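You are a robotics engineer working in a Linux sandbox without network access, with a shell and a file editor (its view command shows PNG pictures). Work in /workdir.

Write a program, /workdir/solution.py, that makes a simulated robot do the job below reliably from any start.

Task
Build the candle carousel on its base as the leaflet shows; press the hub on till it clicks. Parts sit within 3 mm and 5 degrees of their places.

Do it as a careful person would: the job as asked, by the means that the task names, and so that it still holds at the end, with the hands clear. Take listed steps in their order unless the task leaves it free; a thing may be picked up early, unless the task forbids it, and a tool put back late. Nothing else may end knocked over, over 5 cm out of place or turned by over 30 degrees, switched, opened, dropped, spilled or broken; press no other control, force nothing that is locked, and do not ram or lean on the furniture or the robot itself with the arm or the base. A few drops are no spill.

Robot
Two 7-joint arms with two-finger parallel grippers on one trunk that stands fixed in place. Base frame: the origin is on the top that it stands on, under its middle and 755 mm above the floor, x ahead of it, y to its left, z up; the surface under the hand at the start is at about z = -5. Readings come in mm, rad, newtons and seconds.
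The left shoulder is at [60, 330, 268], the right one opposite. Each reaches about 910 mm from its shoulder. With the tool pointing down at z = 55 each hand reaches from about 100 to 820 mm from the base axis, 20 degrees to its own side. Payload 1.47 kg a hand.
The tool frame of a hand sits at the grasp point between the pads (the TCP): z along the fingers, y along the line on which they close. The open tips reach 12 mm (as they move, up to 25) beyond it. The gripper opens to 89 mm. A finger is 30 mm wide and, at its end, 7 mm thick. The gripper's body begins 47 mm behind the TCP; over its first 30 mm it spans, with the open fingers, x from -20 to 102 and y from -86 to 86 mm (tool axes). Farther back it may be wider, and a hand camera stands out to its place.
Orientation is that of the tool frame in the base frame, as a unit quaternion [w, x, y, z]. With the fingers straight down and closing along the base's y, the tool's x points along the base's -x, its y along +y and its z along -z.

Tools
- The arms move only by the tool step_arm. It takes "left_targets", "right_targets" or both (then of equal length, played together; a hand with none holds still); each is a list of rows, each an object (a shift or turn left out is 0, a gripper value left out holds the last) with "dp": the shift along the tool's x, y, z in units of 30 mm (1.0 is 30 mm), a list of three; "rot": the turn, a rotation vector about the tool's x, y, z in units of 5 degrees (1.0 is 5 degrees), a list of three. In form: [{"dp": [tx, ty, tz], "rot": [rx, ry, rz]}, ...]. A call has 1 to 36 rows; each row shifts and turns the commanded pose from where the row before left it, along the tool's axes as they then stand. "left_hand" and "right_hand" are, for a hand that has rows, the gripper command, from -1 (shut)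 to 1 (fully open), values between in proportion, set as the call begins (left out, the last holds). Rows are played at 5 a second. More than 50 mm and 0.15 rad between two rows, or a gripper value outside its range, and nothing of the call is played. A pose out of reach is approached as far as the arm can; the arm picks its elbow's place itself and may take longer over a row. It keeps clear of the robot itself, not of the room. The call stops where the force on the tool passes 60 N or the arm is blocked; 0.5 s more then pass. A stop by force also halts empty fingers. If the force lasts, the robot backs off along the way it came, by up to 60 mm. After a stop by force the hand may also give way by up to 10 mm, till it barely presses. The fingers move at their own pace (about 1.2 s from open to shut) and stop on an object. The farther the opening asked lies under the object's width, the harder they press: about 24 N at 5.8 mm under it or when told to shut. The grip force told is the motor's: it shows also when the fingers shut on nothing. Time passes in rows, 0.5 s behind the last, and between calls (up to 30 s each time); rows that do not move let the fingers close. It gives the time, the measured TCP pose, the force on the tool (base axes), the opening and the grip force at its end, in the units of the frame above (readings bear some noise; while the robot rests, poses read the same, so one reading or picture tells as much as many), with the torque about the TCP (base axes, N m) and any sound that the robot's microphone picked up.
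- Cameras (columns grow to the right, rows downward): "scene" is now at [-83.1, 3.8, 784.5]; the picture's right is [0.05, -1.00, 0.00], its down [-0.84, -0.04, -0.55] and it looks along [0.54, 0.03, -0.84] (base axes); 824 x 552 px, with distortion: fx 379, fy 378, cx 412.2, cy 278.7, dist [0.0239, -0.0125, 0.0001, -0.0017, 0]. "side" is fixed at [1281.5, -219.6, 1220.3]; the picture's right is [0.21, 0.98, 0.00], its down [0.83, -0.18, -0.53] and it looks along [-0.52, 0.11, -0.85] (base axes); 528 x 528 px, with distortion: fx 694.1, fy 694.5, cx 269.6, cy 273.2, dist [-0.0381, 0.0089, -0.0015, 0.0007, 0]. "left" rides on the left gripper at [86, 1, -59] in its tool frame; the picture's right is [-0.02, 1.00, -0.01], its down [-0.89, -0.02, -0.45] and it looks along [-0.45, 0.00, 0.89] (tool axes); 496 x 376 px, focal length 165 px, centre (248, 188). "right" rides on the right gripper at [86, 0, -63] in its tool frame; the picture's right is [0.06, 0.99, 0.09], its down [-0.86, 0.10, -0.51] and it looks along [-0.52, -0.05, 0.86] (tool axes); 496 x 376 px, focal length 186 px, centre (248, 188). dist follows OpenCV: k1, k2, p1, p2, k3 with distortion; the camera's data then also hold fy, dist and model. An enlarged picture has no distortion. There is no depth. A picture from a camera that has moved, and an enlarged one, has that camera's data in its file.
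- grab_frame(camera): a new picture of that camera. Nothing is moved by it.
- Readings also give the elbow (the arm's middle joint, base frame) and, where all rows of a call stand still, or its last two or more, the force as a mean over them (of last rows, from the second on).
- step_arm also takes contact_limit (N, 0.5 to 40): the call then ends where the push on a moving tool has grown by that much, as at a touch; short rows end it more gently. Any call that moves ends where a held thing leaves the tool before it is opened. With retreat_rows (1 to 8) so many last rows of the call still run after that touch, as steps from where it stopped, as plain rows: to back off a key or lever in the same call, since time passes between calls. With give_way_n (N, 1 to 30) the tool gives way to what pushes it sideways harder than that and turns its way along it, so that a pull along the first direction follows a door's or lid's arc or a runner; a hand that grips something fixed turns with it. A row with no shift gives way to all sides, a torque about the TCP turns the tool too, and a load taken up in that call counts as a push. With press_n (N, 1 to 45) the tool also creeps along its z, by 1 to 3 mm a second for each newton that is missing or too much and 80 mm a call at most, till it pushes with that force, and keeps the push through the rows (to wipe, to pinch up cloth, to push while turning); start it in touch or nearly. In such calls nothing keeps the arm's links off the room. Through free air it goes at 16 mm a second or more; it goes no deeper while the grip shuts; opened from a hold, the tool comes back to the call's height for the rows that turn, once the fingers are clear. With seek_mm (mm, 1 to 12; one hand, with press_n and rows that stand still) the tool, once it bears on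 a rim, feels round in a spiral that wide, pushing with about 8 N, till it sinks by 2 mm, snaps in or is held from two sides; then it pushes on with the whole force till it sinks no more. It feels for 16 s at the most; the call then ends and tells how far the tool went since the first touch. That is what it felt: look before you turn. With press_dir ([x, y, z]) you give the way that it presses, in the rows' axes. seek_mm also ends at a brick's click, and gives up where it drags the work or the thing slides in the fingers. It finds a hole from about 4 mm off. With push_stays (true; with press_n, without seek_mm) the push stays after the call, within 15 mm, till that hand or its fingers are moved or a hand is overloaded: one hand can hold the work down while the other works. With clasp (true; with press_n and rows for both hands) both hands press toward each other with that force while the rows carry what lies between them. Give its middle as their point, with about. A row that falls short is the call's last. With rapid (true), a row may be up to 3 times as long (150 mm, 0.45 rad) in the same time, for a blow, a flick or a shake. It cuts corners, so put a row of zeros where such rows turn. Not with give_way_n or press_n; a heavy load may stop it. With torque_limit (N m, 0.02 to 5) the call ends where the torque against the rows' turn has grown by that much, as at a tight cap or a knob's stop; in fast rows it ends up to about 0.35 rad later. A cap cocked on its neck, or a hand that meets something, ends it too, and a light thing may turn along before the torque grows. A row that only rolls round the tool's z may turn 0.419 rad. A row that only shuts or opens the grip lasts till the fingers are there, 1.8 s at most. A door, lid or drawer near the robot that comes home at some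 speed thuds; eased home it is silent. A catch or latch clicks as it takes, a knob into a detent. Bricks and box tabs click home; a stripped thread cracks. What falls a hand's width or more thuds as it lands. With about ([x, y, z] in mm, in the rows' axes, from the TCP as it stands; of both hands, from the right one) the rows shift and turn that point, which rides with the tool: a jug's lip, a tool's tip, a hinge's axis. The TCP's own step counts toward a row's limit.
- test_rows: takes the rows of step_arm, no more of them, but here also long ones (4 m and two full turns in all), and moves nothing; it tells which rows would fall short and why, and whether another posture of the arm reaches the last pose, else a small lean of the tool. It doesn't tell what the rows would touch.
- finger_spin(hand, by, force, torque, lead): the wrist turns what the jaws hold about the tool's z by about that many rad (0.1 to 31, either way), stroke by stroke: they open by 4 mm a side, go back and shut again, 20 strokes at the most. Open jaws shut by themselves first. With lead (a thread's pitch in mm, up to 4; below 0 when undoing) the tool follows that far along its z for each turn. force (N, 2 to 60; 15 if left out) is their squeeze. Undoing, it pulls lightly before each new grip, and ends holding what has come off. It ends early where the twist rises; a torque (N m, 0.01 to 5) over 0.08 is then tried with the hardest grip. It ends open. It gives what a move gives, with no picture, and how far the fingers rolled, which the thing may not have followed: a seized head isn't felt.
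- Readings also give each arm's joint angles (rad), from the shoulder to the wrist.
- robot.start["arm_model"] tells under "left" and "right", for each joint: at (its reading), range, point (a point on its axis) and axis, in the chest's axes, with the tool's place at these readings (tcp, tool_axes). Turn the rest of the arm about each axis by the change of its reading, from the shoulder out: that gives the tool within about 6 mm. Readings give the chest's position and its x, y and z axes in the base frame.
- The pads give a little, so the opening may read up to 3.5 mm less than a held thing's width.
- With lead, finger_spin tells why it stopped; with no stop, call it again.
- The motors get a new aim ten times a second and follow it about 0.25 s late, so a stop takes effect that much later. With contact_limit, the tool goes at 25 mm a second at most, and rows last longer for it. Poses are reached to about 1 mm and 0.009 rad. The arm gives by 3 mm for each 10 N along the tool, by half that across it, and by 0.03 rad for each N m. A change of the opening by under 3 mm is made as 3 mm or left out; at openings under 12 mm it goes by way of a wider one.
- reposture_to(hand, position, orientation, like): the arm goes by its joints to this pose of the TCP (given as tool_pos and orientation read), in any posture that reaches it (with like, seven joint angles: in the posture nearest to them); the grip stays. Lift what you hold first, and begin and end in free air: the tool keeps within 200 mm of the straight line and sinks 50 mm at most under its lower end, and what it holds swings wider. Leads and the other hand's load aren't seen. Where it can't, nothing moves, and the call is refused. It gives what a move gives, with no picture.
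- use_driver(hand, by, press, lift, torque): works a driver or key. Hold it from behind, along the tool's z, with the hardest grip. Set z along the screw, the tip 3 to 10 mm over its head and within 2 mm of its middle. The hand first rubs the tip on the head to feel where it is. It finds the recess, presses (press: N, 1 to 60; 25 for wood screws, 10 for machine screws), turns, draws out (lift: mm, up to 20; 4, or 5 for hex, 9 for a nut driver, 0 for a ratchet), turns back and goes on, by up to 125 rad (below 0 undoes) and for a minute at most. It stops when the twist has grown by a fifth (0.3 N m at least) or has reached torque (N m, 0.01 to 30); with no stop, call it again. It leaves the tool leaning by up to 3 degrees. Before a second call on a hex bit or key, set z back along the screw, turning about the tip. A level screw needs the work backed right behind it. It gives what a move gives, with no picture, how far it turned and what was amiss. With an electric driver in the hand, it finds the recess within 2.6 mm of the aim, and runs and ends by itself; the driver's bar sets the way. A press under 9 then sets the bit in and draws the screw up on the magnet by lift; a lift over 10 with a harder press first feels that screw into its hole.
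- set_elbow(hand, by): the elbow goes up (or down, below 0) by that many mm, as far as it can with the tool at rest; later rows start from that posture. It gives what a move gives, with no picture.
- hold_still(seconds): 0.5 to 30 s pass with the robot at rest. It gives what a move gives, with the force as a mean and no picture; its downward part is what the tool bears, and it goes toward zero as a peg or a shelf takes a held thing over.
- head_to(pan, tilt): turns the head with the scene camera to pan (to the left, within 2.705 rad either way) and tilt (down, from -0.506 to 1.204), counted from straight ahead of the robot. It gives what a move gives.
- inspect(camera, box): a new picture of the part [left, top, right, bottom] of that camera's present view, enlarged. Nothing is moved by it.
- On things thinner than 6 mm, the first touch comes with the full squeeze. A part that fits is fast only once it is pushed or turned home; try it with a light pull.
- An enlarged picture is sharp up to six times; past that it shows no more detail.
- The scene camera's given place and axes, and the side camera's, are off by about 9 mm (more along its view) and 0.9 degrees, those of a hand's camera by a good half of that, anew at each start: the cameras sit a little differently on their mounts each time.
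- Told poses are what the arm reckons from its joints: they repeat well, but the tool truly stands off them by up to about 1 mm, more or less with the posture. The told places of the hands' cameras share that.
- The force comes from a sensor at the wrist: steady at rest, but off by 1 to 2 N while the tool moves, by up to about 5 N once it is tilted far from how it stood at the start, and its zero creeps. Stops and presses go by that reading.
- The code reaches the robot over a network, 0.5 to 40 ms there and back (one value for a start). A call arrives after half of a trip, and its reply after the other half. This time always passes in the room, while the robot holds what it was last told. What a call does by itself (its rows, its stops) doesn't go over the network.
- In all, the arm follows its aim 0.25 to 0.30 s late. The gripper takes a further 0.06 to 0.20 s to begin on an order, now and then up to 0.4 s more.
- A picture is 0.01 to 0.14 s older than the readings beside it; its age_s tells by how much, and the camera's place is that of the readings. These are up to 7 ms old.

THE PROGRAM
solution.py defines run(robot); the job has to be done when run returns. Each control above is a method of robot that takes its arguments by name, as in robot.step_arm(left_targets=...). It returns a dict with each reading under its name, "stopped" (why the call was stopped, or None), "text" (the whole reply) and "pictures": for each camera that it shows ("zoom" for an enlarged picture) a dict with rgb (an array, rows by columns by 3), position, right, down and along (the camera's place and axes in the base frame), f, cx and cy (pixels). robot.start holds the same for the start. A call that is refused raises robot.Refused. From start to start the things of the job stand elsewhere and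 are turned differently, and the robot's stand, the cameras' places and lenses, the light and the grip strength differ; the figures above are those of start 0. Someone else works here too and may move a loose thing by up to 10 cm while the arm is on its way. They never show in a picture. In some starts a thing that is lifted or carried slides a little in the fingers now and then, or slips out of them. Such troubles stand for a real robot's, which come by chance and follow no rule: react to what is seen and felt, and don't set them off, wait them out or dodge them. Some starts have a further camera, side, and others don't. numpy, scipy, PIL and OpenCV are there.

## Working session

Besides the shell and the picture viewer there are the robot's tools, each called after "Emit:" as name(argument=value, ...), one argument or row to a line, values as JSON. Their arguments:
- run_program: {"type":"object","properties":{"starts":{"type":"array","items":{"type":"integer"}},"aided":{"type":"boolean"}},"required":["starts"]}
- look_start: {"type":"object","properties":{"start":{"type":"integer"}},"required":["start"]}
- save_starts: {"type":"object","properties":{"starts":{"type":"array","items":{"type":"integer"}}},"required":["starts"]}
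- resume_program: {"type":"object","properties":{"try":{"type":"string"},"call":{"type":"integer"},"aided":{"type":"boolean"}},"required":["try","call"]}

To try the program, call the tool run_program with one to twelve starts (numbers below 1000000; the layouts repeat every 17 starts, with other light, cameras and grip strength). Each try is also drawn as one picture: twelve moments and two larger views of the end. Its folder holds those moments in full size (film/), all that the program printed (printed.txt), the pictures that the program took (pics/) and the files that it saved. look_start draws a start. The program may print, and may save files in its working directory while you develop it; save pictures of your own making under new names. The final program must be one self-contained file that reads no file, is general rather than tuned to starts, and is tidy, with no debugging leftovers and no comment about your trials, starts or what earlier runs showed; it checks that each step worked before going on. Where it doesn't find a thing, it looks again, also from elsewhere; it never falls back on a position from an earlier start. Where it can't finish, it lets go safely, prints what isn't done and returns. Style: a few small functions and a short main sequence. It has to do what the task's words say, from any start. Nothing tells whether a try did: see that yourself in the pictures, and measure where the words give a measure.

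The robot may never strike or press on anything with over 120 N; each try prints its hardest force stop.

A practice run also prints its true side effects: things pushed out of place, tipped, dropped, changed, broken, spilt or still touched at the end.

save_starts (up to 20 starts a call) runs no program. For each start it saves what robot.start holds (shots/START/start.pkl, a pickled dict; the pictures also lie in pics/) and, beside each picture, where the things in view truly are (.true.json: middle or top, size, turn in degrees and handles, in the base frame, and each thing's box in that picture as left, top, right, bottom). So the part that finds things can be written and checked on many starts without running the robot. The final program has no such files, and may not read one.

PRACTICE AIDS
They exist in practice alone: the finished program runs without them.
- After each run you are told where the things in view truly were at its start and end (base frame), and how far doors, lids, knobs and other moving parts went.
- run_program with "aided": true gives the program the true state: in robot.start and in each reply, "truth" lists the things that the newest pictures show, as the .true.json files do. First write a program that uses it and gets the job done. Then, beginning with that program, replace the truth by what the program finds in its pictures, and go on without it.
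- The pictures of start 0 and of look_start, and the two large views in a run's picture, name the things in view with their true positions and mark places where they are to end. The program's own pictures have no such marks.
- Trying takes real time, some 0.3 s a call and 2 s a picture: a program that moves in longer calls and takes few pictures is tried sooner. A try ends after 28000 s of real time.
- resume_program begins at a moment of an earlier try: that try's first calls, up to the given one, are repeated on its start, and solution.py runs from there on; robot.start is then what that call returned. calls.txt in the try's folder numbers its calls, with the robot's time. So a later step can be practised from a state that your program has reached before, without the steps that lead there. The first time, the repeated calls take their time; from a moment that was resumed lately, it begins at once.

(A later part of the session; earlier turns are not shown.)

```bash
cd /workdir/dev/src && cat a_*.py b_*.py
```

```text
"""Builds the candle carousel on its base, in the order of the leaflet.

Each part is a set of convex pieces. The same pieces are matched to the edges in the pictures and
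serve to keep the hands clear. Lengths are in mm and poses are 4 x 4 matrices in the base frame.
"""
import collections
import functools
import itertools

import cv2
import numpy as np
from numpy.linalg import inv, norm
from scipy.spatial import ConvexHull
from scipy.spatial.transform import Rotation


class Setback(Exception):
    """A step did not work; it may be tried again."""


class Astray(Setback):
    """The carousel has been moved."""


class Fallen(Setback):
    """A part has left the fingers."""


class Hopeless(Exception):
    """A step cannot be done."""


# ---------------------------------------------------------------- poses

STILL = np.eye(4)


def pose_of(position, rotation=STILL[:3, :3]):
    pose = np.eye(4)
    pose[:3, :3], pose[:3, 3] = rotation, position
    return pose


def shift(x=0.0, y=0.0, z=0.0):
    return pose_of((x, y, z))


def turn(axis, degrees):
    i, j = {'x': (1, 2), 'y': (2, 0), 'z': (0, 1)}[axis]
    pose, angle = np.eye(4), np.radians(degrees)
    pose[i, i] = pose[j, j] = np.cos(angle)
    pose[j, i], pose[i, j] = np.sin(angle), -np.sin(angle)
    return pose


def twist(step):
    """The pose for a shift and a rotation vector."""
    return pose_of(step[:3], Rotation.from_rotvec(step[3:]).as_matrix())


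def rotation_vector(pose):
    return Rotation.from_matrix(pose[..., :3, :3]).as_rotvec()


def place_points(pose, points):
    """Points given in a pose, or in each of several, as seen from outside."""
    origin = pose[:3, 3] if pose.ndim == 2 else pose[..., None, :3, 3]
    return np.asarray(points) @ pose[..., :3, :3].swapaxes(-1, -2) + origin


def unit(vectors):
    return vectors / (norm(vectors, axis=-1, keepdims=True) + 1e-12)


def degrees_between(a, b):
    return np.degrees(np.arccos(np.clip(unit(a) @ unit(b), -1, 1)))


def heading(vector):
    return np.degrees(np.arctan2(vector[1], vector[0]))


def wrap(angle, period=360):
    return (angle + period / 2) % period - period / 2


def distance(a, b):
    return norm(a[:3, 3] - b[:3, 3])


def tilt_of(pose):
    return degrees_between(pose[:3, 2], STILL[:3, 2])


# ---------------------------------------------------------------- shapes

def box(x0, x1, y0, y1, z0, z1):
    return np.array(list(itertools.product((x0, x1), (y0, y1), (z0, z1))), float)


def lathe(*profile, x=0.0, y=0.0):
    """Corners of a solid of revolution through the given (radius, height) pairs."""
    count = 4 * int(3 + 1.6 * np.sqrt(max(radius for radius, _ in profile)))
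    angles = np.arange(count) * 2 * np.pi / count
    return np.vstack([np.c_[x + radius * np.cos(angles), y + radius * np.sin(angles), np.full(count, z)]
                      for radius, z in profile])


def spot(radius, z, x=0.0, y=0.0):
    """A round mark on a level face, such as the mouth of a hole."""
    return lathe((radius, z - 0.02), (radius, z + 0.02), x=x, y=y)


BEVELS = unit(np.array([way for way in itertools.product((-1, 0, 1), repeat=3) if any(way)]))


def hull_of(corners):
    """Bounding planes and true edges (two ends, two faces) of the convex hull."""
    hull = ConvexHull(corners)
    planes, face = np.unique(hull.equations.round(6) + 0.0, axis=0, return_inverse=True)
    edges = [(*np.delete(triangle, k), face[i], face[j]) for i, triangle in enumerate(hull.simplices)
             for k, j in enumerate(hull.neighbors[i]) if face[i] < face[j]]
    edges = np.array(edges)
    bevels = np.c_[BEVELS, -(corners @ BEVELS.T).max(0)]
    return np.vstack([planes, bevels]), corners[edges[:, :2]], edges[:, 2:]


def along_edges(ends, step):
    """Evenly spread points on the edges, with the edge of each."""
    lengths = norm(ends[:, 1] - ends[:, 0], axis=1)
    passed = np.cumsum(lengths)
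    marks = np.arange(step / 2, passed[-1], step)
    edge = np.searchsorted(passed, marks)
    share = ((passed[edge] - marks) / lengths[edge])[:, None]
    return ends[edge, 0] * share + ends[edge, 1] * (1 - share), edge


class Shape:
    """Convex pieces, each given as (colour, corners)."""

    def __init__(self, *pieces):
        planes, ends, faces = zip(*(hull_of(corners) for _, corners in pieces))
        self.first = np.cumsum([0] + [len(p) for p in planes[:-1]])
        self.planes, self.ends = np.vstack(planes), np.vstack(ends)
        self.faces = np.vstack([f + first for f, first in zip(faces, self.first)])
        self.piece = np.repeat(np.arange(len(pieces)), [len(e) for e in ends])
        self.pieces, self.colours = pieces, np.array([colour for colour, _ in pieces])
        self.corners = np.vstack([corners for _, corners in pieces])
        self.middle = (self.corners.min(0) + self.corners.max(0)) / 2
        self.radius = norm(self.corners - self.middle, axis=1).max()

    def skin(self):
        points = np.vstack([self.corners, along_edges(self.ends, 2.0)[0]])
        return points[np.unique((points * 6 / self.radius).round(), axis=0, return_index=True)[1]]

    def holes(self):
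        return Shape(*(piece for piece in self.pieces if piece[0] == 'hole'))

    def heights(self, points):
        return points @ self.planes[:, :3].T + self.planes[:, 3]

    def gaps(self, points):
        """How far each point is at least from the shape; below zero inside it."""
        return np.maximum.reduceat(self.heights(points), self.first, axis=1).min(1)

    def crossed(self, eye, points, beyond=1.0):
        """For each point and piece: does the line of sight pass through the piece?"""
        at_eye = self.heights(eye) + 0.3
        slope = self.heights(points) + 0.3 - at_eye + 1e-9
        meet = -at_eye / slope
        enter = np.maximum.reduceat(np.where(slope < 0, meet, 0), self.first, axis=1)
        leave = np.minimum.reduceat(np.where(slope > 0, meet, beyond), self.first, axis=1)
        return enter < np.minimum(leave, beyond)

    def outline(self, eye, step):
        """Points of the visible outline, with their outward directions and colours."""
        facing = self.heights(eye) > 0
        rim = np.flatnonzero(facing[self.faces[:, 0]] != facing[self.faces[:, 1]])
        points, edge = along_edges(self.ends[rim], step)
        edge = rim[edge]
        outward = unit(np.cross(self.ends[edge, 1] - self.ends[edge, 0], points - eye))
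        bisector = self.planes[self.faces[edge], :3].sum(1)
        outward *= np.sign((outward * bisector).sum(1))[:, None]
        colours = self.colours[self.piece[edge]]
        blends = self.crossed(eye, points + outward, 9.0) & (colours[:, None] == self.colours)
        seen = ~self.crossed(eye, points).any(1) & ~blends.any(1)
        return points[seen], outward[seen], colours[seen]


class Balls:
    """A part of the robot, as a cluster of balls."""

    def __init__(self, centres, radii):
        self.centres, self.radii = centres, radii

    def hides(self, eye, points):
        apart = norm(self.centres - eye, axis=1) > self.radii + 10
        centres, radii = self.centres[apart] - eye, self.radii[apart]
        ahead = unit(points - eye) @ centres.T
        nearest = np.clip(ahead, 0, norm(points - eye, axis=1)[:, None])
        return ((centres ** 2).sum(1) - 2 * nearest * ahead + nearest ** 2 < radii ** 2).any(1)


def string_of_balls(start, end, radius, pitch=0.8):
    """Rows of centre and radius."""
    count = 1 + int(np.ceil(norm(np.subtract(end, start)) / radius / pitch))
    return np.c_[np.linspace(start, end, count), np.full(count, radius)]


def vane_blade():
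    half = [(38, 8), (92, 26), (100, 18)]
    flat = [(x, side * y, z) for x, y in half for side in (-1, 1) for z in (-1.25, 1.25)]
    return place_points(shift(z=6) @ turn('x', 30), flat)


def easel_rib(y):
    return np.array([(x, y + side, z) for x, z in ((88, 3), (-69, 3), (-17, 190)) for side in (-1.5, 1.5)])


MAT_THICKNESS, VANE_SAG = 12, 2.5
SHAPES = {
    'base': Shape(('brown', lathe((98, 8), (100, 10), (100, 28), (98, 30))),
                  ('brass', lathe((16, 30), (16, 32.5))),
                  ('brass', lathe((4, 32.5), (4, 47), (3, 48))),
                  *[('hole', spot(4.8, 30, x=x)) for x in (-70, 70)],
                  *[('hole', spot(19.8, 30, y=y)) for y in (-74.2, 74.2)]),
    'turntable': Shape(('white', lathe((49.3, 0), (50, 0.7), (50, 11.3), (49.3, 12))),
                       ('wood', lathe((9, 12), (9, 89))),
                       ('brass', lathe((4, 89), (4, 135), (3, 136))),
                       ('hole', spot(4.8, 12, x=34))),
    'snowman': Shape(('wood', lathe((3.8, 0), (4.5, 0.7), (4.5, 11))),
                     ('white', lathe((8, 11), (11.7, 14.5), (13.5, 20), (13.5, 23), (12, 28), (8.3, 32))),
                     ('white', lathe((8, 32), (10, 38), (10.4, 42), (9.5, 46), (7.5, 49))),
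                     ('black', lathe((10.3, 49), (10.3, 51.5))),
                     ('black', lathe((7, 51.5), (7, 63)))),
    'fir': Shape(('wood', lathe((3.8, 0), (4.5, 0.7), (4.5, 11))),
                 ('brown', lathe((10.5, 11), (10.5, 23))),
                 ('green', lathe((14, 23), (7, 39))),
                 ('green', lathe((12, 39), (5.7, 54))),
                 ('green', lathe((9, 54), (0.4, 73)))),
    'tealight': Shape(('metal', lathe((18.3, 0), (19, 0.7), (19, 21.5))), ('white', spot(18.7, 21.5))),
    'post': Shape(('wood', lathe((3.8, 0), (4.5, 0.7), (4.5, 12))),
                  ('red', lathe((7.3, 12), (8, 12.7), (8, 111.3), (7.3, 112))),
                  ('wood', lathe((4.5, 112), (4.5, 123.3), (3.8, 124)))),
    'beam': Shape(('brown', box(-85, 85, -12, 12, 0, 12)),
                  *[('hole', spot(5.15 if x else 4.5, z, x=x)) for x in (-70, 0, 70) for z in (0, 12)]),
    'hub': Shape(('red', lathe((36.3, 0), (37, 0.7), (37, 15.3), (36.3, 16))),
                 ('brass', lathe((8.5, 16), (8.5, 36), (0.6, 50))),
                 *[('hole', place_points(turn('z', angle), box(19.3, 30.7, -3.7, 3.7, z - 0.02, z + 0.02)))
                   for angle in range(0, 360, 60) for z in (0, 16)]),
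    'vane': Shape(('wood', box(-7, 40, -5.9, 5.9, 0, 11.8)), ('wood', vane_blade()),
                  ('wood', box(-5.4, 5.4, -3.4, 3.4, -14, 0))),
    'holder': Shape(('grey', box(-14, 14, -14, 14, 0, 16)), ('hole', spot(5, 16))),
    'mat': Shape(('mat', box(-450, 450, -140, 140, -MAT_THICKNESS, 0))),
    'easel': Shape(('card', place_points(shift(96) @ turn('y', -30), box(-4, 0, -213, 213, 2, 299))),
                   ('card', box(-98, 96, -210, 210, 0, 3)), *[('card', easel_rib(y)) for y in (-138, 138)]),
    'trunk': Shape(('dark', lathe((65, -10), (65, 330), x=-15)), ('dark', lathe((60, 330), (60, 900), x=-55)),
                   *[('dark', lathe((60, -10), (60, 170), x=60, y=y)) for y in (-330, 330)]),
}

# The ways each kind lies on a level top and propped on something, as (pitch, roll).
RESTS = {'turntable': [(0, 0), (110, 0)], 'snowman': [(0, 0), (96, 0)], 'fir': [(0, 0), (97, 0)],
         'tealight': [(0, 0), (90, 0), (180, 0)], 'post': [(0, 0), (90, 0)], 'beam': [(0, 0), (0, 90)],
         'hub': [(0, 0), (137, 0)], 'vane': [(11, -30), (0, -58), (-8, -79), (-10, 90), (0, 134), (0, 163)]}
PROPPED = {'tealight': [(35, 0)], 'hub': [(90, 0)], 'vane': [(3, 0), (0, -20)]}
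# The turn about its axis after which a kind looks the same; 0 for the round ones.
PERIODS = {'base': 180, 'mat': 180, 'beam': 180, 'hub': 60, 'holder': 90, 'snowman': 0, 'fir': 0,
           'tealight': 0, 'post': 0}

# The steps of the leaflet: the kind of part, what takes it, and its seats there.
LEAFLET = [('turntable', 'base', [shift(z=32.5)]),
           ('snowman', 'turntable', [shift(34, 0, 1)]),
           ('fir', 'turntable', [shift(-34, 0, 1)]),
           ('tealight', 'base', [shift(0, y, 18) for y in (-74.2, 74.2)]),
           ('post', 'base', [shift(x, 0, 18) for x in (-70, 70)]),
           ('beam', 'base', [shift(z=130)]),
           ('hub', 'turntable', [shift(z=120.5)]),
           ('vane', 'hub', [turn('z', angle) @ shift(25, 0, 16) for angle in range(0, 360, 60)])]
PARTS = {kind: len(seats) for kind, _, seats in LEAFLET}
ROTOR = 'turntable', 'snowman', 'fir', 'hub', 'vane'
# How far above its seat each kind begins to enter.
ENTRIES = {'turntable': 16, 'snowman': 11, 'fir': 11, 'tealight': 12, 'post': 12, 'beam': 39, 'hub': 16, 'vane': 14}
```

```bash
cd /workdir/dev/src && cat e_*.py f_*.py
```

```text
# ---------------------------------------------------------------- the robot

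PARKED = np.array([0.7, -0.3, -0.5, 0.9, 0.0, 1.2, 0.0])
# The links as (link, from, to, radius), measured from the shoulder with all joints at zero.
LINKS = [(0, (0, 0, 0), (0, -28, 0), 48), (1, (0, 0, 0), (0, 78, 0), 48), (1, (0, 78, 0), (0, 65, 115), 47),
         (1, (0, 65, 115), (0, 0, 150), 47), (2, (0, 0, 150), (0, 0, 215), 46), (2, (0, 0, 215), (52, 0, 293), 48),
         (3, (52, -65, 293), (52, 65, 293), 48), (3, (15, 0, 340), (-25, 0, 430), 75),
         (4, (-25, 0, 430), (-25, 0, 520), 46), (4, (-25, 0, 520), (-25, -55, 590), 42),
         (5, (-25, -55, 635), (-25, 30, 635), 46), (5, (-25, 0, 635), (-101, 0, 625), 46),
         (5, (-101, 0, 625), (-101, 0, 690), 44)]
# The gripper's body and camera as (from, to, radius) in the tool frame.
BODY = [((-7, -40, -60), (-7, 40, -60), 15), ((16, -40, -60), (16, 40, -60), 15), ((3, -27, -82), (3, 27, -82), 30),
        ((2, -18, -112), (2, 18, -112), 35), ((0, -10, -148), (0, 10, -148), 41),
        ((-45, -6, -95), (-45, 6, -95), 18), ((-45, -6, -112), (-45, 6, -112), 18),
        ((-40, 0, -168), (-42, 0, -168), 17), ((93, 0, -80), (93, 0, -84), 23), ((40, 0, -125), (90, 0, -100), 15)]


def finger_tip(gap):
    """How far the finger tips reach beyond the TCP."""
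    return np.sqrt(55 ** 2 - (gap / 2 - 8.2) ** 2) - 29.4


@functools.cache
def gripper_balls(gap):
    tip, inner = finger_tip(gap), gap / 2
    joint, knuckle = (0, inner + 12, tip - 46), (0, 53 + 0.36 * gap, -38 - 0.3 * gap)
    finger = [((-12, inner + 3.5, tip - back), (12, inner + 3.5, tip - back), 3.5) for back in (3.5, 9, 17, 26, 36)]
    finger += [((0, inner + 6, tip - 15), joint, 8), (joint, knuckle, 10), (knuckle, (0, 40, -80), 11)]
    balls = np.vstack([string_of_balls(*row, 1.2) for row in finger])
    return np.vstack([balls, balls * (1, -1, 1, 1), *(string_of_balls(*row) for row in BODY)])


class Camera:
    """Where a camera sits on what carries it, and how that differs from what is told."""

    def __init__(self, name, picture, carrier=STILL):
        self.name, self.whole, self.mount = name, view_of(picture), STILL
        self.offset = inv(carrier) @ self.whole.pose

    def box_round(self, carrier, point, radius):
        """The part of the picture that shows so much round the point."""
        view = self.whole
        view.pose = carrier @ self.offset @ self.mount
        depth = max((point - view.eye) @ view.pose[:3, 2], 1)
        half = view.size * np.clip(radius * view.focal / depth / view.size[1], 1 / 12, 1 / 2)
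        centre = np.clip(view.project(point), half, view.size - half)
        return np.r_[centre - half, centre + half].round().astype(int).tolist()


class Arm:
    """One arm: its geometry, its latest readings and what it holds."""

    def __init__(self, robot, side):
        start, model = robot.start, robot.start['arm_model'][side]
        chest = pose_of(start['chest position'], np.transpose(start['chest axes']))
        self.robot, self.side = robot, side
        self.load, self.grip, self.hold, self.clicked = None, None, None, False
        self.pivots, self.axes = place_points(chest, model['point']), unit(model['axis'] @ chest[:3, :3].T)
        self.at, self.limits = np.array(model['at']), np.transpose(model['range'])
        self.tool = chest @ pose_of(model['tcp'], np.transpose(model['tool_axes']))
        self.screws = np.zeros((7, 4, 4))
        self.screws[:, :3, :3] = np.cross(np.eye(3), self.axes[:, None])
        self.screws[:, :3, 3] = np.cross(self.pivots, self.axes)
        straight = inv(self.frames(np.zeros(7))) @ pose_of(self.shoulder)
        strings = [(link, string_of_balls(*place_points(straight[link], [a, b]), r)) for link, a, b, r in LINKS]
        self.link_of = np.concatenate([[link] * len(balls) for link, balls in strings])
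        self.link_balls = np.vstack([balls for _, balls in strings])
        self.note(start)
        self.camera = Camera(side, start['pictures'][side], self.pose)

    @property
    def shoulder(self):
        return self.pivots[0]

    @property
    def parked(self):
        return abs(self.joints - PARKED)[:4].max() < 0.25

    def frames(self, joints):
        """How each link has moved from where the model has it."""
        angles = (joints - self.at)[..., None, None]
        steps = STILL + np.sin(angles) * self.screws + (1 - np.cos(angles)) * (self.screws @ self.screws)
        return np.stack(list(itertools.accumulate(np.moveaxis(steps, -3, 0), np.matmul)), -3)

    def tool_at(self, joints):
        return self.frames(joints)[..., 6, :, :] @ self.tool

    def links_at(self, joints):
        frames = self.frames(joints)[..., self.link_of, :, :]
        return place_points(frames, self.link_balls[:, None, :3])[..., 0, :], self.link_balls[:, 3]

    def hand_at(self, poses, gap=None):
        balls = gripper_balls(round(self.gap if gap is None else gap))
        return place_points(poses, balls[:, :3]), balls[:, 3]

    def balls(self):
        return Balls(*map(np.concatenate, zip(self.links_at(self.joints), self.hand_at(self.pose))))

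    def first_guess(self, poses, swing):
        """Rough joint angles for tool poses, with the elbow swung out by so much."""
        wrists = place_points(poses, [(0, 0, -200)])[:, 0] - self.shoulder
        joints = np.tile([0, 0.3, swing, 1.6, 0, 1.3, 0], (len(poses), 1))
        joints[:, 0] = np.arctan2(wrists[:, 1], wrists[:, 0]) * self.axes[0, 2] - 0.7 * swing
        relative = inv(self.tool_at(joints)) @ poses
        roll = np.arctan2(relative[:, 1, 0] - relative[:, 0, 1], relative[:, 0, 0] + relative[:, 1, 1])
        joints[:, 6] = roll * (self.axes[6] @ self.tool[:3, 2])
        return joints

    def solve(self, poses, joints):
        """Joint angles for tool poses, found from the given ones, and which of them reach."""
        joints, busy = joints.copy(), np.ones(len(poses), bool)
        for _ in range(16):
            if not busy.any():
                break
            frames = self.frames(joints[busy])
            tools = frames[:, 6] @ self.tool
            axes = (frames[..., :3, :3] @ self.axes[..., None])[..., 0]
            levers = tools[:, None, :3, 3] - place_points(frames, self.pivots[:, None])[..., 0, :]
            slopes = np.dstack([np.cross(axes, levers) / 300, axes])
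            slopes[:, 2] = 0
            error = np.c_[(poses[busy] - tools)[:, :3, 3] / 300, rotation_vector(poses[busy] @ inv(tools))]
            step = (slopes @ np.linalg.solve(slopes.swapaxes(1, 2) @ slopes + 1e-3 * np.eye(6), error[..., None]))
            joints[busy] += (step / np.maximum(1, 1.5 * abs(step).max(1, keepdims=True)))[..., 0]
            busy[busy] = abs(error).max(1) > 0.005
        within = ((joints > self.limits[0] + 0.08) & (joints < self.limits[1] - 0.08)).all(1)
        return joints, ~busy & within & (joints[:, 3] > 0.6) & (abs(joints[:, 4]) < 2.2)

    def note(self, reply):
        """Takes in the readings of a reply; returns why the call was stopped, if it was."""
        w, x, y, z = reply[f'{self.side}_orientation']
        self.pose = pose_of(reply[f'{self.side}_tool_pos'], Rotation.from_quat([x, y, z, w]).as_matrix())
        self.joints, self.gap = np.array(reply[f'{self.side}_joint angles']), reply[f'{self.side}_finger_gap']
        self.clicked |= any(sound in reply.get('text', '').partition('heard')[2] for sound in ('snap', 'click'))
        if self.load:
            self.load.pose = self.pose @ inv(self.hold)
        return reply.get('stopped')

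    def step(self, rows, **options):
        return self.note(self.robot.step_arm(**{f'{self.side}_targets': rows}, **options))

    def rest(self):
        self.note(self.robot.hold_still(seconds=0.5))

    def set_gap(self, gap):
        self.step([{}], **{f'{self.side}_hand': float(np.clip(gap / 44.5 - 1, -1, 1))})

    def glide(self, target, pace=20.0, **options):
        """Moves the tool straight to the target, pace mm a row; returns why it stopped short, if it did."""
        way, swing = (target - self.pose)[:3, 3], rotation_vector(inv(self.pose) @ target)
        count = int(np.ceil(max(norm(way) / pace, norm(swing) / 0.08, 1)))
        axes = self.pose[:3, :3] @ Rotation.from_rotvec(np.outer(np.arange(count) / count, swing)).as_matrix()
        rows = [{'dp': dp.tolist(), 'rot': (np.degrees(swing) / count / 5).tolist()} for dp in way @ axes / count / 30]
        stops = (self.step(rows[first:first + 36], **options) for first in range(0, count, 36))
        return next(filter(None, stops), None)

    def swing(self, joints, target=None, stride=1.0):
        """Turns the joints evenly to these angles, in short legs, and ends exactly at the target."""
        legs = int(np.ceil(max(1, *abs(joints - self.joints) / stride / (0.9, 0.9, 1.2, 1.0, 1.6, 1.6, 3.0))))
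        for leg, angles in enumerate(np.linspace(self.joints, joints, legs + 1)[1:], 1):
            pose = target if leg == legs and target is not None else self.tool_at(angles)
            x, y, z, w = Rotation.from_matrix(pose[:3, :3]).as_quat().tolist()
            try:
                stopped = self.note(self.robot.reposture_to(hand=self.side, position=pose[:3, 3].tolist(),
                                                            orientation=[w, x, y, z], like=angles.tolist()))
            except self.robot.Refused as refusal:
                raise Setback(f'the {self.side} arm cannot go there: {refusal}') from refusal
            if stopped:
                raise Setback(stopped)


# ---------------------------------------------------------------- moving clear of things

FAR = 40.0
SWINGS = 0.0, -0.6, 0.6


class Shop:
    """The robot and what it knows of its surroundings."""

    def __init__(self, robot):
        self.robot, self.arms = robot, [Arm(robot, side) for side in ('right', 'left')]
        self.things, self.built, self.head = [], [], None
        self.floor, self.wary = 7.0, 20.0

    def the(self, kind):
        return next(thing for thing in self.things if thing.kind == kind and (kind not in PARTS or thing in self.built))

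    def loose(self, kind):
        return [thing for thing in self.things if thing.kind == kind and thing not in self.built]

    def besides(self, *things):
        return [thing for thing in self.things if thing not in things]

    def arms_by_distance(self, thing):
        return sorted(self.arms, key=lambda arm: norm(arm.shoulder - thing.middle))

    def floor_at(self, point):
        mat = self.the('mat')
        on_mat = mat.shape.gaps(mat.local(np.array([[*point[:2], self.floor - 1]])))[0] < 0
        return self.floor if on_mat else self.floor - MAT_THICKNESS

    def gaps(self, centres, radii, things):
        """For each cluster of balls, how far it stays from the table, from the trunk and from each thing."""
        lows = centres[..., 2] - radii
        columns = [lows.min(1) - (self.floor - MAT_THICKNESS)]
        for thing in [Thing('trunk', STILL), *things]:
            top = place_points(thing.pose, thing.shape.corners)[:, 2].max()
            rows, balls = np.nonzero(lows < top + FAR)
            close = norm(centres[rows, balls] - thing.middle, axis=1) - radii[balls] < thing.shape.radius + FAR / 2
            rows, balls, column = rows[close], balls[close], np.full(len(centres), FAR)
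            for part in np.array_split(np.arange(len(rows)), 1 + len(rows) // 8000):
                gaps = thing.shape.gaps(thing.local(centres[rows[part], balls[part]])) - radii[balls[part]]
                np.minimum.at(column, rows[part], gaps)
            columns.append(column)
        return np.array(columns).T


def crowding(gaps, least, fade):
    """What it costs to come so near to things; endless where a gap is under the least."""
    return np.where(gaps.min(1) < least, np.inf, 3 * np.exp(-np.maximum(gaps, 0) / fade).sum(1))


def strain(shop, arm, joints, reached):
    """What each posture costs for being near a limit, stretched out or close to something."""
    cost, ok = np.full(len(joints), np.inf), joints[reached]
    tall = [thing for thing in shop.things if thing is not arm.load and thing.kind not in ('mat', 'holder')]
    cost[reached] = (crowding(shop.gaps(*arm.links_at(ok), tall), 0, 10) + 3 * np.exp((0.6 - ok[:, 3]) / 0.15)
                     + 3 * np.exp((abs(ok[:, 6]) - 3) / 0.1) + 3 * np.exp(-abs(ok[:, 5]) / 0.15) + 0.5 * abs(ok[:, 2])
                     + 3 * np.exp((ok[:, 3] - 3) / 0.15))
    return cost


def postures(shop, arm, poses):
    """The easiest joint angles for each tool pose, and their cost."""
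    joints, cost = np.zeros((len(poses), 7)), np.full(len(poses), np.inf)
    for swing in SWINGS:
        rows = np.flatnonzero(cost > 0.5 * abs(swing) + 0.2)
        if len(rows):
            found, reached = arm.solve(poses[rows], arm.first_guess(poses[rows], swing))
            costs = strain(shop, arm, found, reached)
            better = costs < cost[rows]
            joints[rows[better]], cost[rows[better]] = found[better], costs[better]
    return joints, cost


def gaps_along(shop, arm, path):
    """For each posture, how far the arm with its load stays from the table and from each thing."""
    tools = arm.tool_at(path)
    clusters = [arm.links_at(path), arm.hand_at(tools)]
    if arm.load:
        skin = arm.load.shape.skin
        clusters.append((place_points(tools @ inv(arm.hold), skin), np.full(len(skin), 1.0)))
    centres, radii = zip(*clusters)
    return shop.gaps(np.hstack(centres), np.concatenate(radii), shop.besides(arm.load))


def leg_cost(shop, arm, start, end, usual):
    """The cost of turning the joints evenly, and how much nearer than usual that comes to a thing."""
    path = np.linspace(start, end, 5 + int(norm((end - start) * (55, 55, 30, 40, 12, 20, 8))))
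    gaps = gaps_along(shop, arm, path)[1:]
    steps = norm(np.diff(arm.tool_at(path)[:, :3, 3], axis=0), axis=1) + 1
    squeeze = (np.minimum(usual, FAR / 2) - gaps).max()
    return steps @ np.exp(-np.maximum(gaps, 0) / 9).sum(1) / 4 + steps.sum() / 150 + max(0, squeeze), squeeze, gaps.min(0)


def postures_above(arm, joints):
    """Postures that have the hand higher: straight up, and tipped back at the shoulder."""
    tools = np.array([shift(z=rise) for rise in (50, 110, 180)]) @ arm.tool_at(joints)
    raised, reached = arm.solve(tools, np.tile(joints, (len(tools), 1)))
    return [*raised[reached], *(joints - np.outer((0.2, 0.55), np.eye(7)[1]))]


def travel(shop, arm, joints, target=None):
    """Takes the arm to a posture, by way of higher ones where things are near."""
    if joints is not PARKED:
        park(shop, *(other for other in shop.arms if other is not arm))
    usual = gaps_along(shop, arm, np.array([arm.joints, joints])).min(0)
    stops = [arm.joints, joints]
    leg = functools.cache(lambda a, b: leg_cost(shop, arm, stops[a], stops[b], usual))
    routes = [(0, 1)]
    if leg(0, 1)[1] > 1:
        firsts, lasts = (postures_above(arm, stop) for stop in stops)
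        stops += firsts + lasts
        ways = [()] + [(index,) for index in range(2, len(stops))]
        routes = [(0, *a, *b, 1) for a in ways[:1 + len(firsts)] for b in [(), *ways[1 + len(firsts):]]]
    route = min(routes, key=lambda one: sum(1 + leg(*pair)[0] for pair in itertools.pairwise(one)))
    if any((leg(*pair)[2] < np.minimum(usual - 3, 2)).any() for pair in itertools.pairwise(route)):
        raise Setback(f'there is no clear way for the {arm.side} arm')
    for a, b in itertools.pairwise(route):
        arm.swing(stops[b], target if b == 1 else None, 0.5 if leg(a, b)[1] > 1 else 1.0)


def park(shop, *arms):
    for arm in arms:
        if not arm.parked:
            travel(shop, arm, PARKED)
```

```bash
cd /workdir/dev/src && cat c_*.py d_*.py
```

```text
# ---------------------------------------------------------------- pictures

class Thing:
    """Something in the room, as far as it is known."""

    def __init__(self, kind, pose, shape=None):
        self.kind, self.pose, self.shape = kind, pose, shape or SHAPES[kind]
        self.score, self.failures, self.parent, self.seat = 0.0, 0, None, None

    def copy(self, pose=None):
        return Thing(self.kind, self.pose if pose is None else pose, self.shape)

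    @property
    def middle(self):
        return place_points(self.pose, self.shape.middle)

    def local(self, points):
        return (points - self.pose[:3, 3]) @ self.pose[:3, :3]

    def hides(self, eye, points):
        rays = points - eye
        share = np.clip((rays @ (self.middle - eye)) / (rays ** 2).sum(1), 0, 1)
        hidden = norm(eye + share[:, None] * rays - self.middle, axis=1) < self.shape.radius
        if hidden.any():
            hidden[hidden] = self.shape.crossed(self.local(eye), self.local(points[hidden])).any(1)
        return hidden


ANY = -999, 999
COLOURS = {  # ranges of hue (degrees), saturation and brightness
    'brown': ((14, 44), (0.42, 1), (0.12, 0.78)), 'brass': ((-5, 50), (0.6, 1), (0.2, 1)),
    'wood': ((22, 52), (0.27, 0.82), (0.3, 1)), 'red': ((-20, 21), (0.5, 1), (0.22, 1)),
    'green': ((100, 145), (0.52, 1), (0.14, 0.65)), 'mat': ((100, 165), (0.2, 0.8), (0.1, 0.6)),
    'white': (ANY, (0, 0.28), (0.3, 1)), 'grey': (ANY, (0, 0.34), (0.12, 0.85)),
    'black': (ANY, (0, 0.5), (0, 0.3)), 'card': (ANY, (0, 0.36), (0.25, 1)),
}


def likeness(rgb, colour):
    """How well each pixel suits the colour, from 0 to 1."""
    hue, saturation, brightness = cv2.split(cv2.cvtColor(rgb / np.float32(255), cv2.COLOR_RGB2HSV))
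    result = 1.0
    for value, (low, high), fade in zip((wrap(hue - 120) + 120, saturation, brightness), COLOURS[colour],
                                        (12, 0.1, 0.1)):
        result = result * np.clip(1 + np.minimum(value - low, high - value) / fade, 0, 1)
    return result


def edge_value(step, inner=None, outer=None):
    """What an edge counts for, given how well its two sides suit the colour expected inside."""
    value = step ** 2 / (step ** 2 + 14 ** 2)
    return value if inner is None else value * (0.12 + 0.88 * inner) * (1 - 0.35 * outer)


def sample(image, pixels):
    return cv2.remap(image, pixels.astype(np.float32), None, cv2.INTER_LINEAR, borderMode=cv2.BORDER_REPLICATE)


class View:
    """A picture with its camera, and the parts of the robot that stand before it."""

    def __init__(self, rgb, pose, focal, centre, blockers=()):
        self.rgb, self.pose, self.focal, self.centre = rgb, pose, focal, np.array(centre)
        self.blockers = list(blockers)
        self.size = np.array(rgb.shape[1::-1])
        self.levels = {}

    @property
    def eye(self):
        return self.pose[:3, 3]

    def project(self, points):
        seen = (points - self.eye) @ self.pose[:3, :3]
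        return self.centre + self.focal * seen[..., :2] / np.maximum(seen[..., 2:], 1)

    def shows(self, points, border=3):
        pixels = self.project(points)
        return ((pixels > border) & (pixels < self.size - 1 - border)).all(-1)

    def level(self, blur):
        """The blurred picture and its edge tensor, scaled to read the height of a step."""
        if blur not in self.levels:
            smooth = cv2.GaussianBlur(self.rgb.astype(np.float32), (0, 0), blur)
            gain = np.hypot(blur, 1.0) * 0.31
            dx, dy = cv2.Sobel(smooth, -1, 1, 0, scale=gain), cv2.Sobel(smooth, -1, 0, 1, scale=gain)
            self.levels[blur] = smooth, np.dstack([(dx * dx - dy * dy).sum(2), 2 * (dx * dy).sum(2)])
        return self.levels[blur]


def view_of(picture, mount=STILL, blockers=()):
    axes = Rotation.from_matrix(np.c_[picture['right'], picture['down'], picture['along']]).as_matrix()
    centre = picture['cx'] - 0.5, picture['cy'] - 0.5
    return View(picture['rgb'], pose_of(picture['position'], axes) @ mount, picture['f'], centre, blockers)


def floor_grid(floor, low, high, pixel):
    x, y = np.meshgrid(np.arange(low[0], high[0], pixel), np.arange(high[1], low[1], -pixel))
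    return np.dstack([x, y, np.full(x.shape, floor)])


def from_above(views, floor, low, high, pixel):
    """Pictures from one camera place, redrawn as one that looks straight down on the floor."""
    eye, ground = views[0].eye, floor_grid(floor, low, high, pixel)
    rgb, best = np.zeros(ground.shape, np.uint8), np.full(ground.shape[:2], -np.inf)
    for view in views:
        pixels = view.project(ground)
        inside = np.minimum(np.minimum(pixels, view.size - pixels).min(2), 3) + view.focal * 1e-4
        blur = 0.4 * pixel * view.focal / norm(np.r_[(low + high) / 2, floor] - eye)
        better = inside > best
        rgb[better], best[better] = sample(cv2.GaussianBlur(view.rgb, (0, 0), blur), pixels)[better], inside[better]
    centre = (eye[0] - low[0]) / pixel, (high[1] - eye[1]) / pixel
    return View(rgb, pose_of(eye) @ turn('x', 180), (eye[2] - floor) / pixel, centre, views[0].blockers)


# ---------------------------------------------------------------- matching shapes to edges

BLURS = 0.8, 1.5, 3.0


class Match:
    """The edges of a view that lie across the outline of a thing, up to reach (mm) from it."""

    def __init__(self, thing, view, reach, others):
        step = max(thing.shape.radius / 40, 1.0, 2 * norm(thing.middle - view.eye) / view.focal)
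        points, outward, colours = thing.shape.outline(thing.local(view.eye), step)
        points, outward = place_points(thing.pose, points), outward @ thing.pose[:3, :3].T
        seen = view.shows(points)
        for other in [*others, *view.blockers]:
            if other is not thing:
                seen[seen] = ~other.hides(view.eye, points[seen])
        self.share = seen.mean() if len(seen) else 0.0
        self.view, self.points, self.colours = view, points[seen], colours[seen]
        self.normals = unit(outward[seen] @ view.pose[:3, :2])
        depth = np.median((self.points - view.eye) @ view.pose[:3, 2]) if seen.any() else np.inf
        self.spread = max(0.8, reach * view.focal / depth / 2)
        self.offsets = np.linspace(-3, 3, 33) * self.spread
        self.strength = self.edges() if seen.any() else np.zeros((0, len(self.offsets)))

    def edges(self):
        blur = min(BLURS, key=lambda value: abs(value - self.spread / 4))
        smooth, tensor = self.view.level(blur)
        normals = self.normals[:, None]
        pixels = self.view.project(self.points)[:, None] + self.offsets[:, None] * normals
        doubled = np.dstack([normals[..., 0] ** 2 - normals[..., 1] ** 2, 2 * normals[..., 0] * normals[..., 1]])
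        step = np.sqrt(np.maximum((sample(tensor, pixels) * doubled).sum(2), 0))
        peak = np.zeros(step.shape, bool)
        peak[:, 1:-1] = (step[:, 1:-1] > step[:, :-2]) & (step[:, 1:-1] >= step[:, 2:])
        inner, outer = (sample(smooth, pixels + side * (1 + 1.5 * blur) * normals) for side in (-1, 1))
        for colour in set(self.colours):
            rows = self.colours == colour
            sides = [likeness(side[rows], colour) for side in (inner, outer) if colour in COLOURS]
            step[rows] = edge_value(step[rows], *sides)
        return step * peak

    def pull(self, moved):
        """For outline points moved by so many pixels: how far to their edges, and how surely."""
        weights = self.strength * np.exp(-0.5 * ((self.offsets - moved[:, None]) / self.spread) ** 2)
        sure = weights.max(1, initial=0)
        weights = weights ** 2
        return (weights @ self.offsets) / (weights.sum(1) + 1e-12) - moved, sure

    def support(self):
        """How much of the outline lies on edges, less what a wrong outline would find by chance."""
        return (self.pull(np.zeros(len(self.points)))[1] - 0.3).sum()

    def slopes(self, frame):
        """How the outline moves in the picture with a small twist in the given frame."""
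        view = self.view
        seen = (self.points - view.eye) @ view.pose[:3, :3]
        lean = (self.normals * seen[:, :2]).sum(1) / seen[:, 2]
        across = (np.c_[self.normals, -lean] * view.focal / seen[:, 2:]) @ view.pose[:3, :3].T
        return np.c_[across @ frame[:3, :3], np.cross(self.points - frame[:3, 3], across) @ frame[:3, :3]]


def leeway(mm, degrees):
    """Expected errors of a pose, for three shifts and three turns."""
    return np.maximum(np.r_[np.broadcast_to(mm, 3), np.radians(np.broadcast_to(degrees, 3))], 1e-5)


def fit(things, views, errors, reach, others=(), frame=None, mount_errors=leeway(0, 0)):
    """Moves the things as one body till their outlines lie on the edges of the views.

    With mount_errors the cameras are corrected too, all alike; that correction is returned.
    """
    frame = pose_of(things[0].middle) if frame is None else frame
    scale, total = np.r_[errors, mount_errors], np.zeros(12)
    poses, cameras = [thing.pose for thing in things], [view.pose for view in views]
    for factor in 0.6 ** np.arange(max(3, 1 + int(np.log(reach / 0.3) / 0.51))):
        matches = [Match(thing, view, reach * factor, [*things, *others]) for view in views for thing in things]
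        slopes = [np.c_[match.slopes(frame), -match.slopes(match.view.pose)] * scale for match in matches]
        step = np.zeros(12)
        for _ in range(4):
            normal, right = np.eye(12), -(total + step)
            for match, slope in zip(matches, slopes):
                way, sure = match.pull(slope @ step)
                weighted = slope.T * sure / (2 * match.spread) ** 2
                normal, right = normal + weighted @ slope, right + weighted @ way
            step += np.linalg.solve(normal, right)
        total += step
        motion, mount = frame @ twist((total * scale)[:6]) @ inv(frame), twist((total * scale)[6:])
        for thing, pose in zip(things, poses):
            thing.pose = motion @ pose
        for view, pose in zip(views, cameras):
            view.pose = pose @ mount
    return mount


def agreement(thing, views, others=(), reach=0.8):
    """How well the views bear out the thing, from 0 to 1."""
    matches = [Match(thing, view, reach, others) for view in views]
    sure = np.concatenate([match.pull(np.zeros(len(match.points)))[1] for match in matches])
    share = max(match.share for match in matches)
    return sure.mean() * min(1.0, share / 0.4) if len(sure) else 0.0


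# ---------------------------------------------------------------- searching a picture

DIRECTIONS = 16


class Chart:
    """A view from above, with maps of where it shows edges that the known things do not account for."""

    def __init__(self, views, floor, low, high, known=(), slack=3.0):
        self.floor, self.low, self.high, self.slack = floor, np.array(low, float), np.array(high, float), slack
        self.view = view = from_above(views, floor, self.low, self.high, slack / 2)
        ground = floor_grid(floor, self.low, self.high, 2 * slack)
        points = ground.reshape(-1, 3)
        shown = np.any([source.shows(points) for source in views], 0)
        screens = [thing for thing in known if thing.kind == 'easel']
        for screen in view.blockers + screens:
            shown[shown] = ~screen.hides(view.eye, points[shown])
        self.open = cv2.resize(shown.reshape(ground.shape[:2]).astype(np.uint8), view.size)
        for thing in known:
            if thing not in screens:
                blot_out(self.open, view.project(Match(thing, view, 1, known).points), 2)
        self.maps = {}

    def edge_maps(self, colour):
        if colour not in self.maps:
            smooth, tensor = self.view.level(BLURS[0])
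            suits = likeness(smooth, colour) if colour in COLOURS else None
            layers = []
            for angle in np.arange(DIRECTIONS) * 2 * np.pi / DIRECTIONS:
                step = np.sqrt(np.maximum(tensor @ np.float32([np.cos(2 * angle), np.sin(2 * angle)]), 0))
                sides = [cv2.warpAffine(suits, np.c_[np.eye(2), [way * np.cos(angle), way * np.sin(angle)]],
                                        self.view.size) for way in (1.6, -1.6) if suits is not None]
                near = cv2.dilate(edge_value(step, *sides) * self.open, np.ones((3, 3), np.uint8))
                layers.append(np.pad(cv2.blur(near, (3, 3))[1:-1, 1:-1] * 255, 1).astype(np.uint8))
            self.maps[colour] = np.array(layers)
        return self.maps[colour]

    def scores(self, kind, rest, xs, ys):
        """How well the outline of the kind, lying so, meets the edges at each grid point."""
        view, rest = self.view, shift(z=self.floor) @ rest
        eye = place_points(inv(shift(xs.mean(), ys.mean()) @ rest), view.eye)
        points, outward, colours = rough_outline(kind, *np.round(6 * unit(eye - SHAPES[kind].middle)))
        points, outward = place_points(rest, points), outward @ rest[:3, :3].T
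        scale = view.focal / np.maximum(view.eye[2] - points[:, 2:], 20)
        columns = view.centre[0] + scale * (points[:, :1] + xs - view.eye[0])
        rows = view.centre[1] - scale * (points[:, 1:2] + ys - view.eye[1])
        columns, rows = (np.clip(a + 0.5, 0, n - 1).astype(np.int32) for a, n in zip((columns, rows), view.size))
        layer = np.round(np.arctan2(-outward[:, 1], outward[:, 0]) * DIRECTIONS / 2 / np.pi).astype(np.int32)
        rows = (layer[:, None] % DIRECTIONS * view.size[1] + rows) * view.size[0]
        total = sum(self.edge_maps(colour).take(rows[colours == colour, None, :] + columns[colours == colour, :, None])
                    .sum(0, np.uint16) for colour in set(colours))
        return total / (255 * len(points))

    def search(self, kind, count, within):
        """The likeliest poses of the kind in the squares whose middles are within bounds."""
        step, found = self.slack, []
        side = min(50 * step, (self.view.eye[2] - self.floor) / 3)
        for x, y in itertools.product(*(np.arange(a, b, side) for a, b in zip(self.low, self.high))):
            if not within(np.array([x + side / 2, y + side / 2, self.floor]), 0.7 * side):
                continue
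            xs, ys = x + np.arange(0, side, step), y + np.arange(0, side, step)
            for ways in rest_poses(kind, self.slack):
                scores = np.array([self.scores(kind, way, xs, ys) for way in ways])
                best = scores.max(0)
                for i, j in zip(*np.nonzero((best == cv2.dilate(best, np.ones((9, 9)))) & (best > 0.2))):
                    found.append((best[i, j], shift(xs[i], ys[j], self.floor) @ ways[scores[:, i, j].argmax()]))
        return [Thing(kind, pose) for _, pose in sorted(found, key=lambda item: -item[0])[:count]]


def blot_out(mask, pixels, radius):
    for pixel in pixels.round().astype(int):
        cv2.circle(mask, pixel.tolist(), radius, 0, -1)


def near(centre, reach):
    return lambda point, spare: norm((point - centre)[:2]) < reach + spare


@functools.cache
def rough_outline(kind, *direction):
    shape = SHAPES[kind]
    eye = shape.middle + unit(np.array(direction) + 0.01) * (500 + shape.radius)
    outline = shape.outline(eye, shape.radius / 40)
    chosen = np.linspace(0, len(outline[0]) - 1, 48).astype(int)
    return [values[chosen] for values in outline]


def resting(kind, pitch, roll):
    """The pose of the kind lying so on the level z = 0, with its middle over the origin."""
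    shape, rest = SHAPES[kind], turn('y', pitch) @ turn('x', roll)
    x, y, _ = place_points(rest, shape.middle)
    return shift(-x, -y, -place_points(rest, shape.corners)[:, 2].min()) @ rest


@functools.cache
def rest_poses(kind, slack):
    """For each way the kind can lie, its poses all round."""
    step = min(30, np.degrees(3 * slack / SHAPES[kind].radius))
    return [[turn('z', yaw) @ resting(kind, pitch, roll)
             for yaw in np.arange(0, (360 if pitch % 180 else PERIODS.get(kind, 360)) + 0.1, step)]
            for pitch, roll in RESTS.get(kind, [(0, 0)]) + PROPPED.get(kind, [])]


def settle(thing, views, others, reach=5):
    """Fits a thing that rests on something. Only a vane leans freely; the rest mostly stand or lie."""
    lean = 12 if thing.kind == 'vane' else 5 if tilt_of(thing.pose) > 10 else 1 if thing.kind in PARTS else 0
    fit([thing], views, leeway((reach, reach, 0.8 * reach), (lean, lean, 15)), reach, others)
    if PERIODS.get(thing.kind) == 0:
        axis = thing.pose[:3, 2]
        thing.pose = pose_of(thing.pose[:3, 3]) @ turn('z', heading(axis)) @ turn('y', tilt_of(thing.pose))
    thing.score = agreement(thing, views, others)
    return thing.score


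def pick_out(candidates, view, others, least):
    """The candidates that the view bears out, the best first; no edge counts for two things."""
    def pixels_of(thing):
        return view.project(Match(thing, view, 1, others).points)

    unclaimed, chosen = np.ones(view.rgb.shape[:2], np.uint8), []
    for thing in others:
        if thing.kind in PARTS or thing.kind == 'holder':
            blot_out(unclaimed, pixels_of(thing), 2)
    for thing in sorted(candidates, key=lambda candidate: -settle(candidate, [view], others)):
        if thing.score > least:
            pixels = pixels_of(thing)
            thing.score *= unclaimed[tuple(pixels.round().astype(int).T[::-1])].mean()
        if thing.score > least:
            chosen.append(thing)
            blot_out(unclaimed, pixels, 2)
    return sorted(chosen, key=lambda thing: -thing.score)
```

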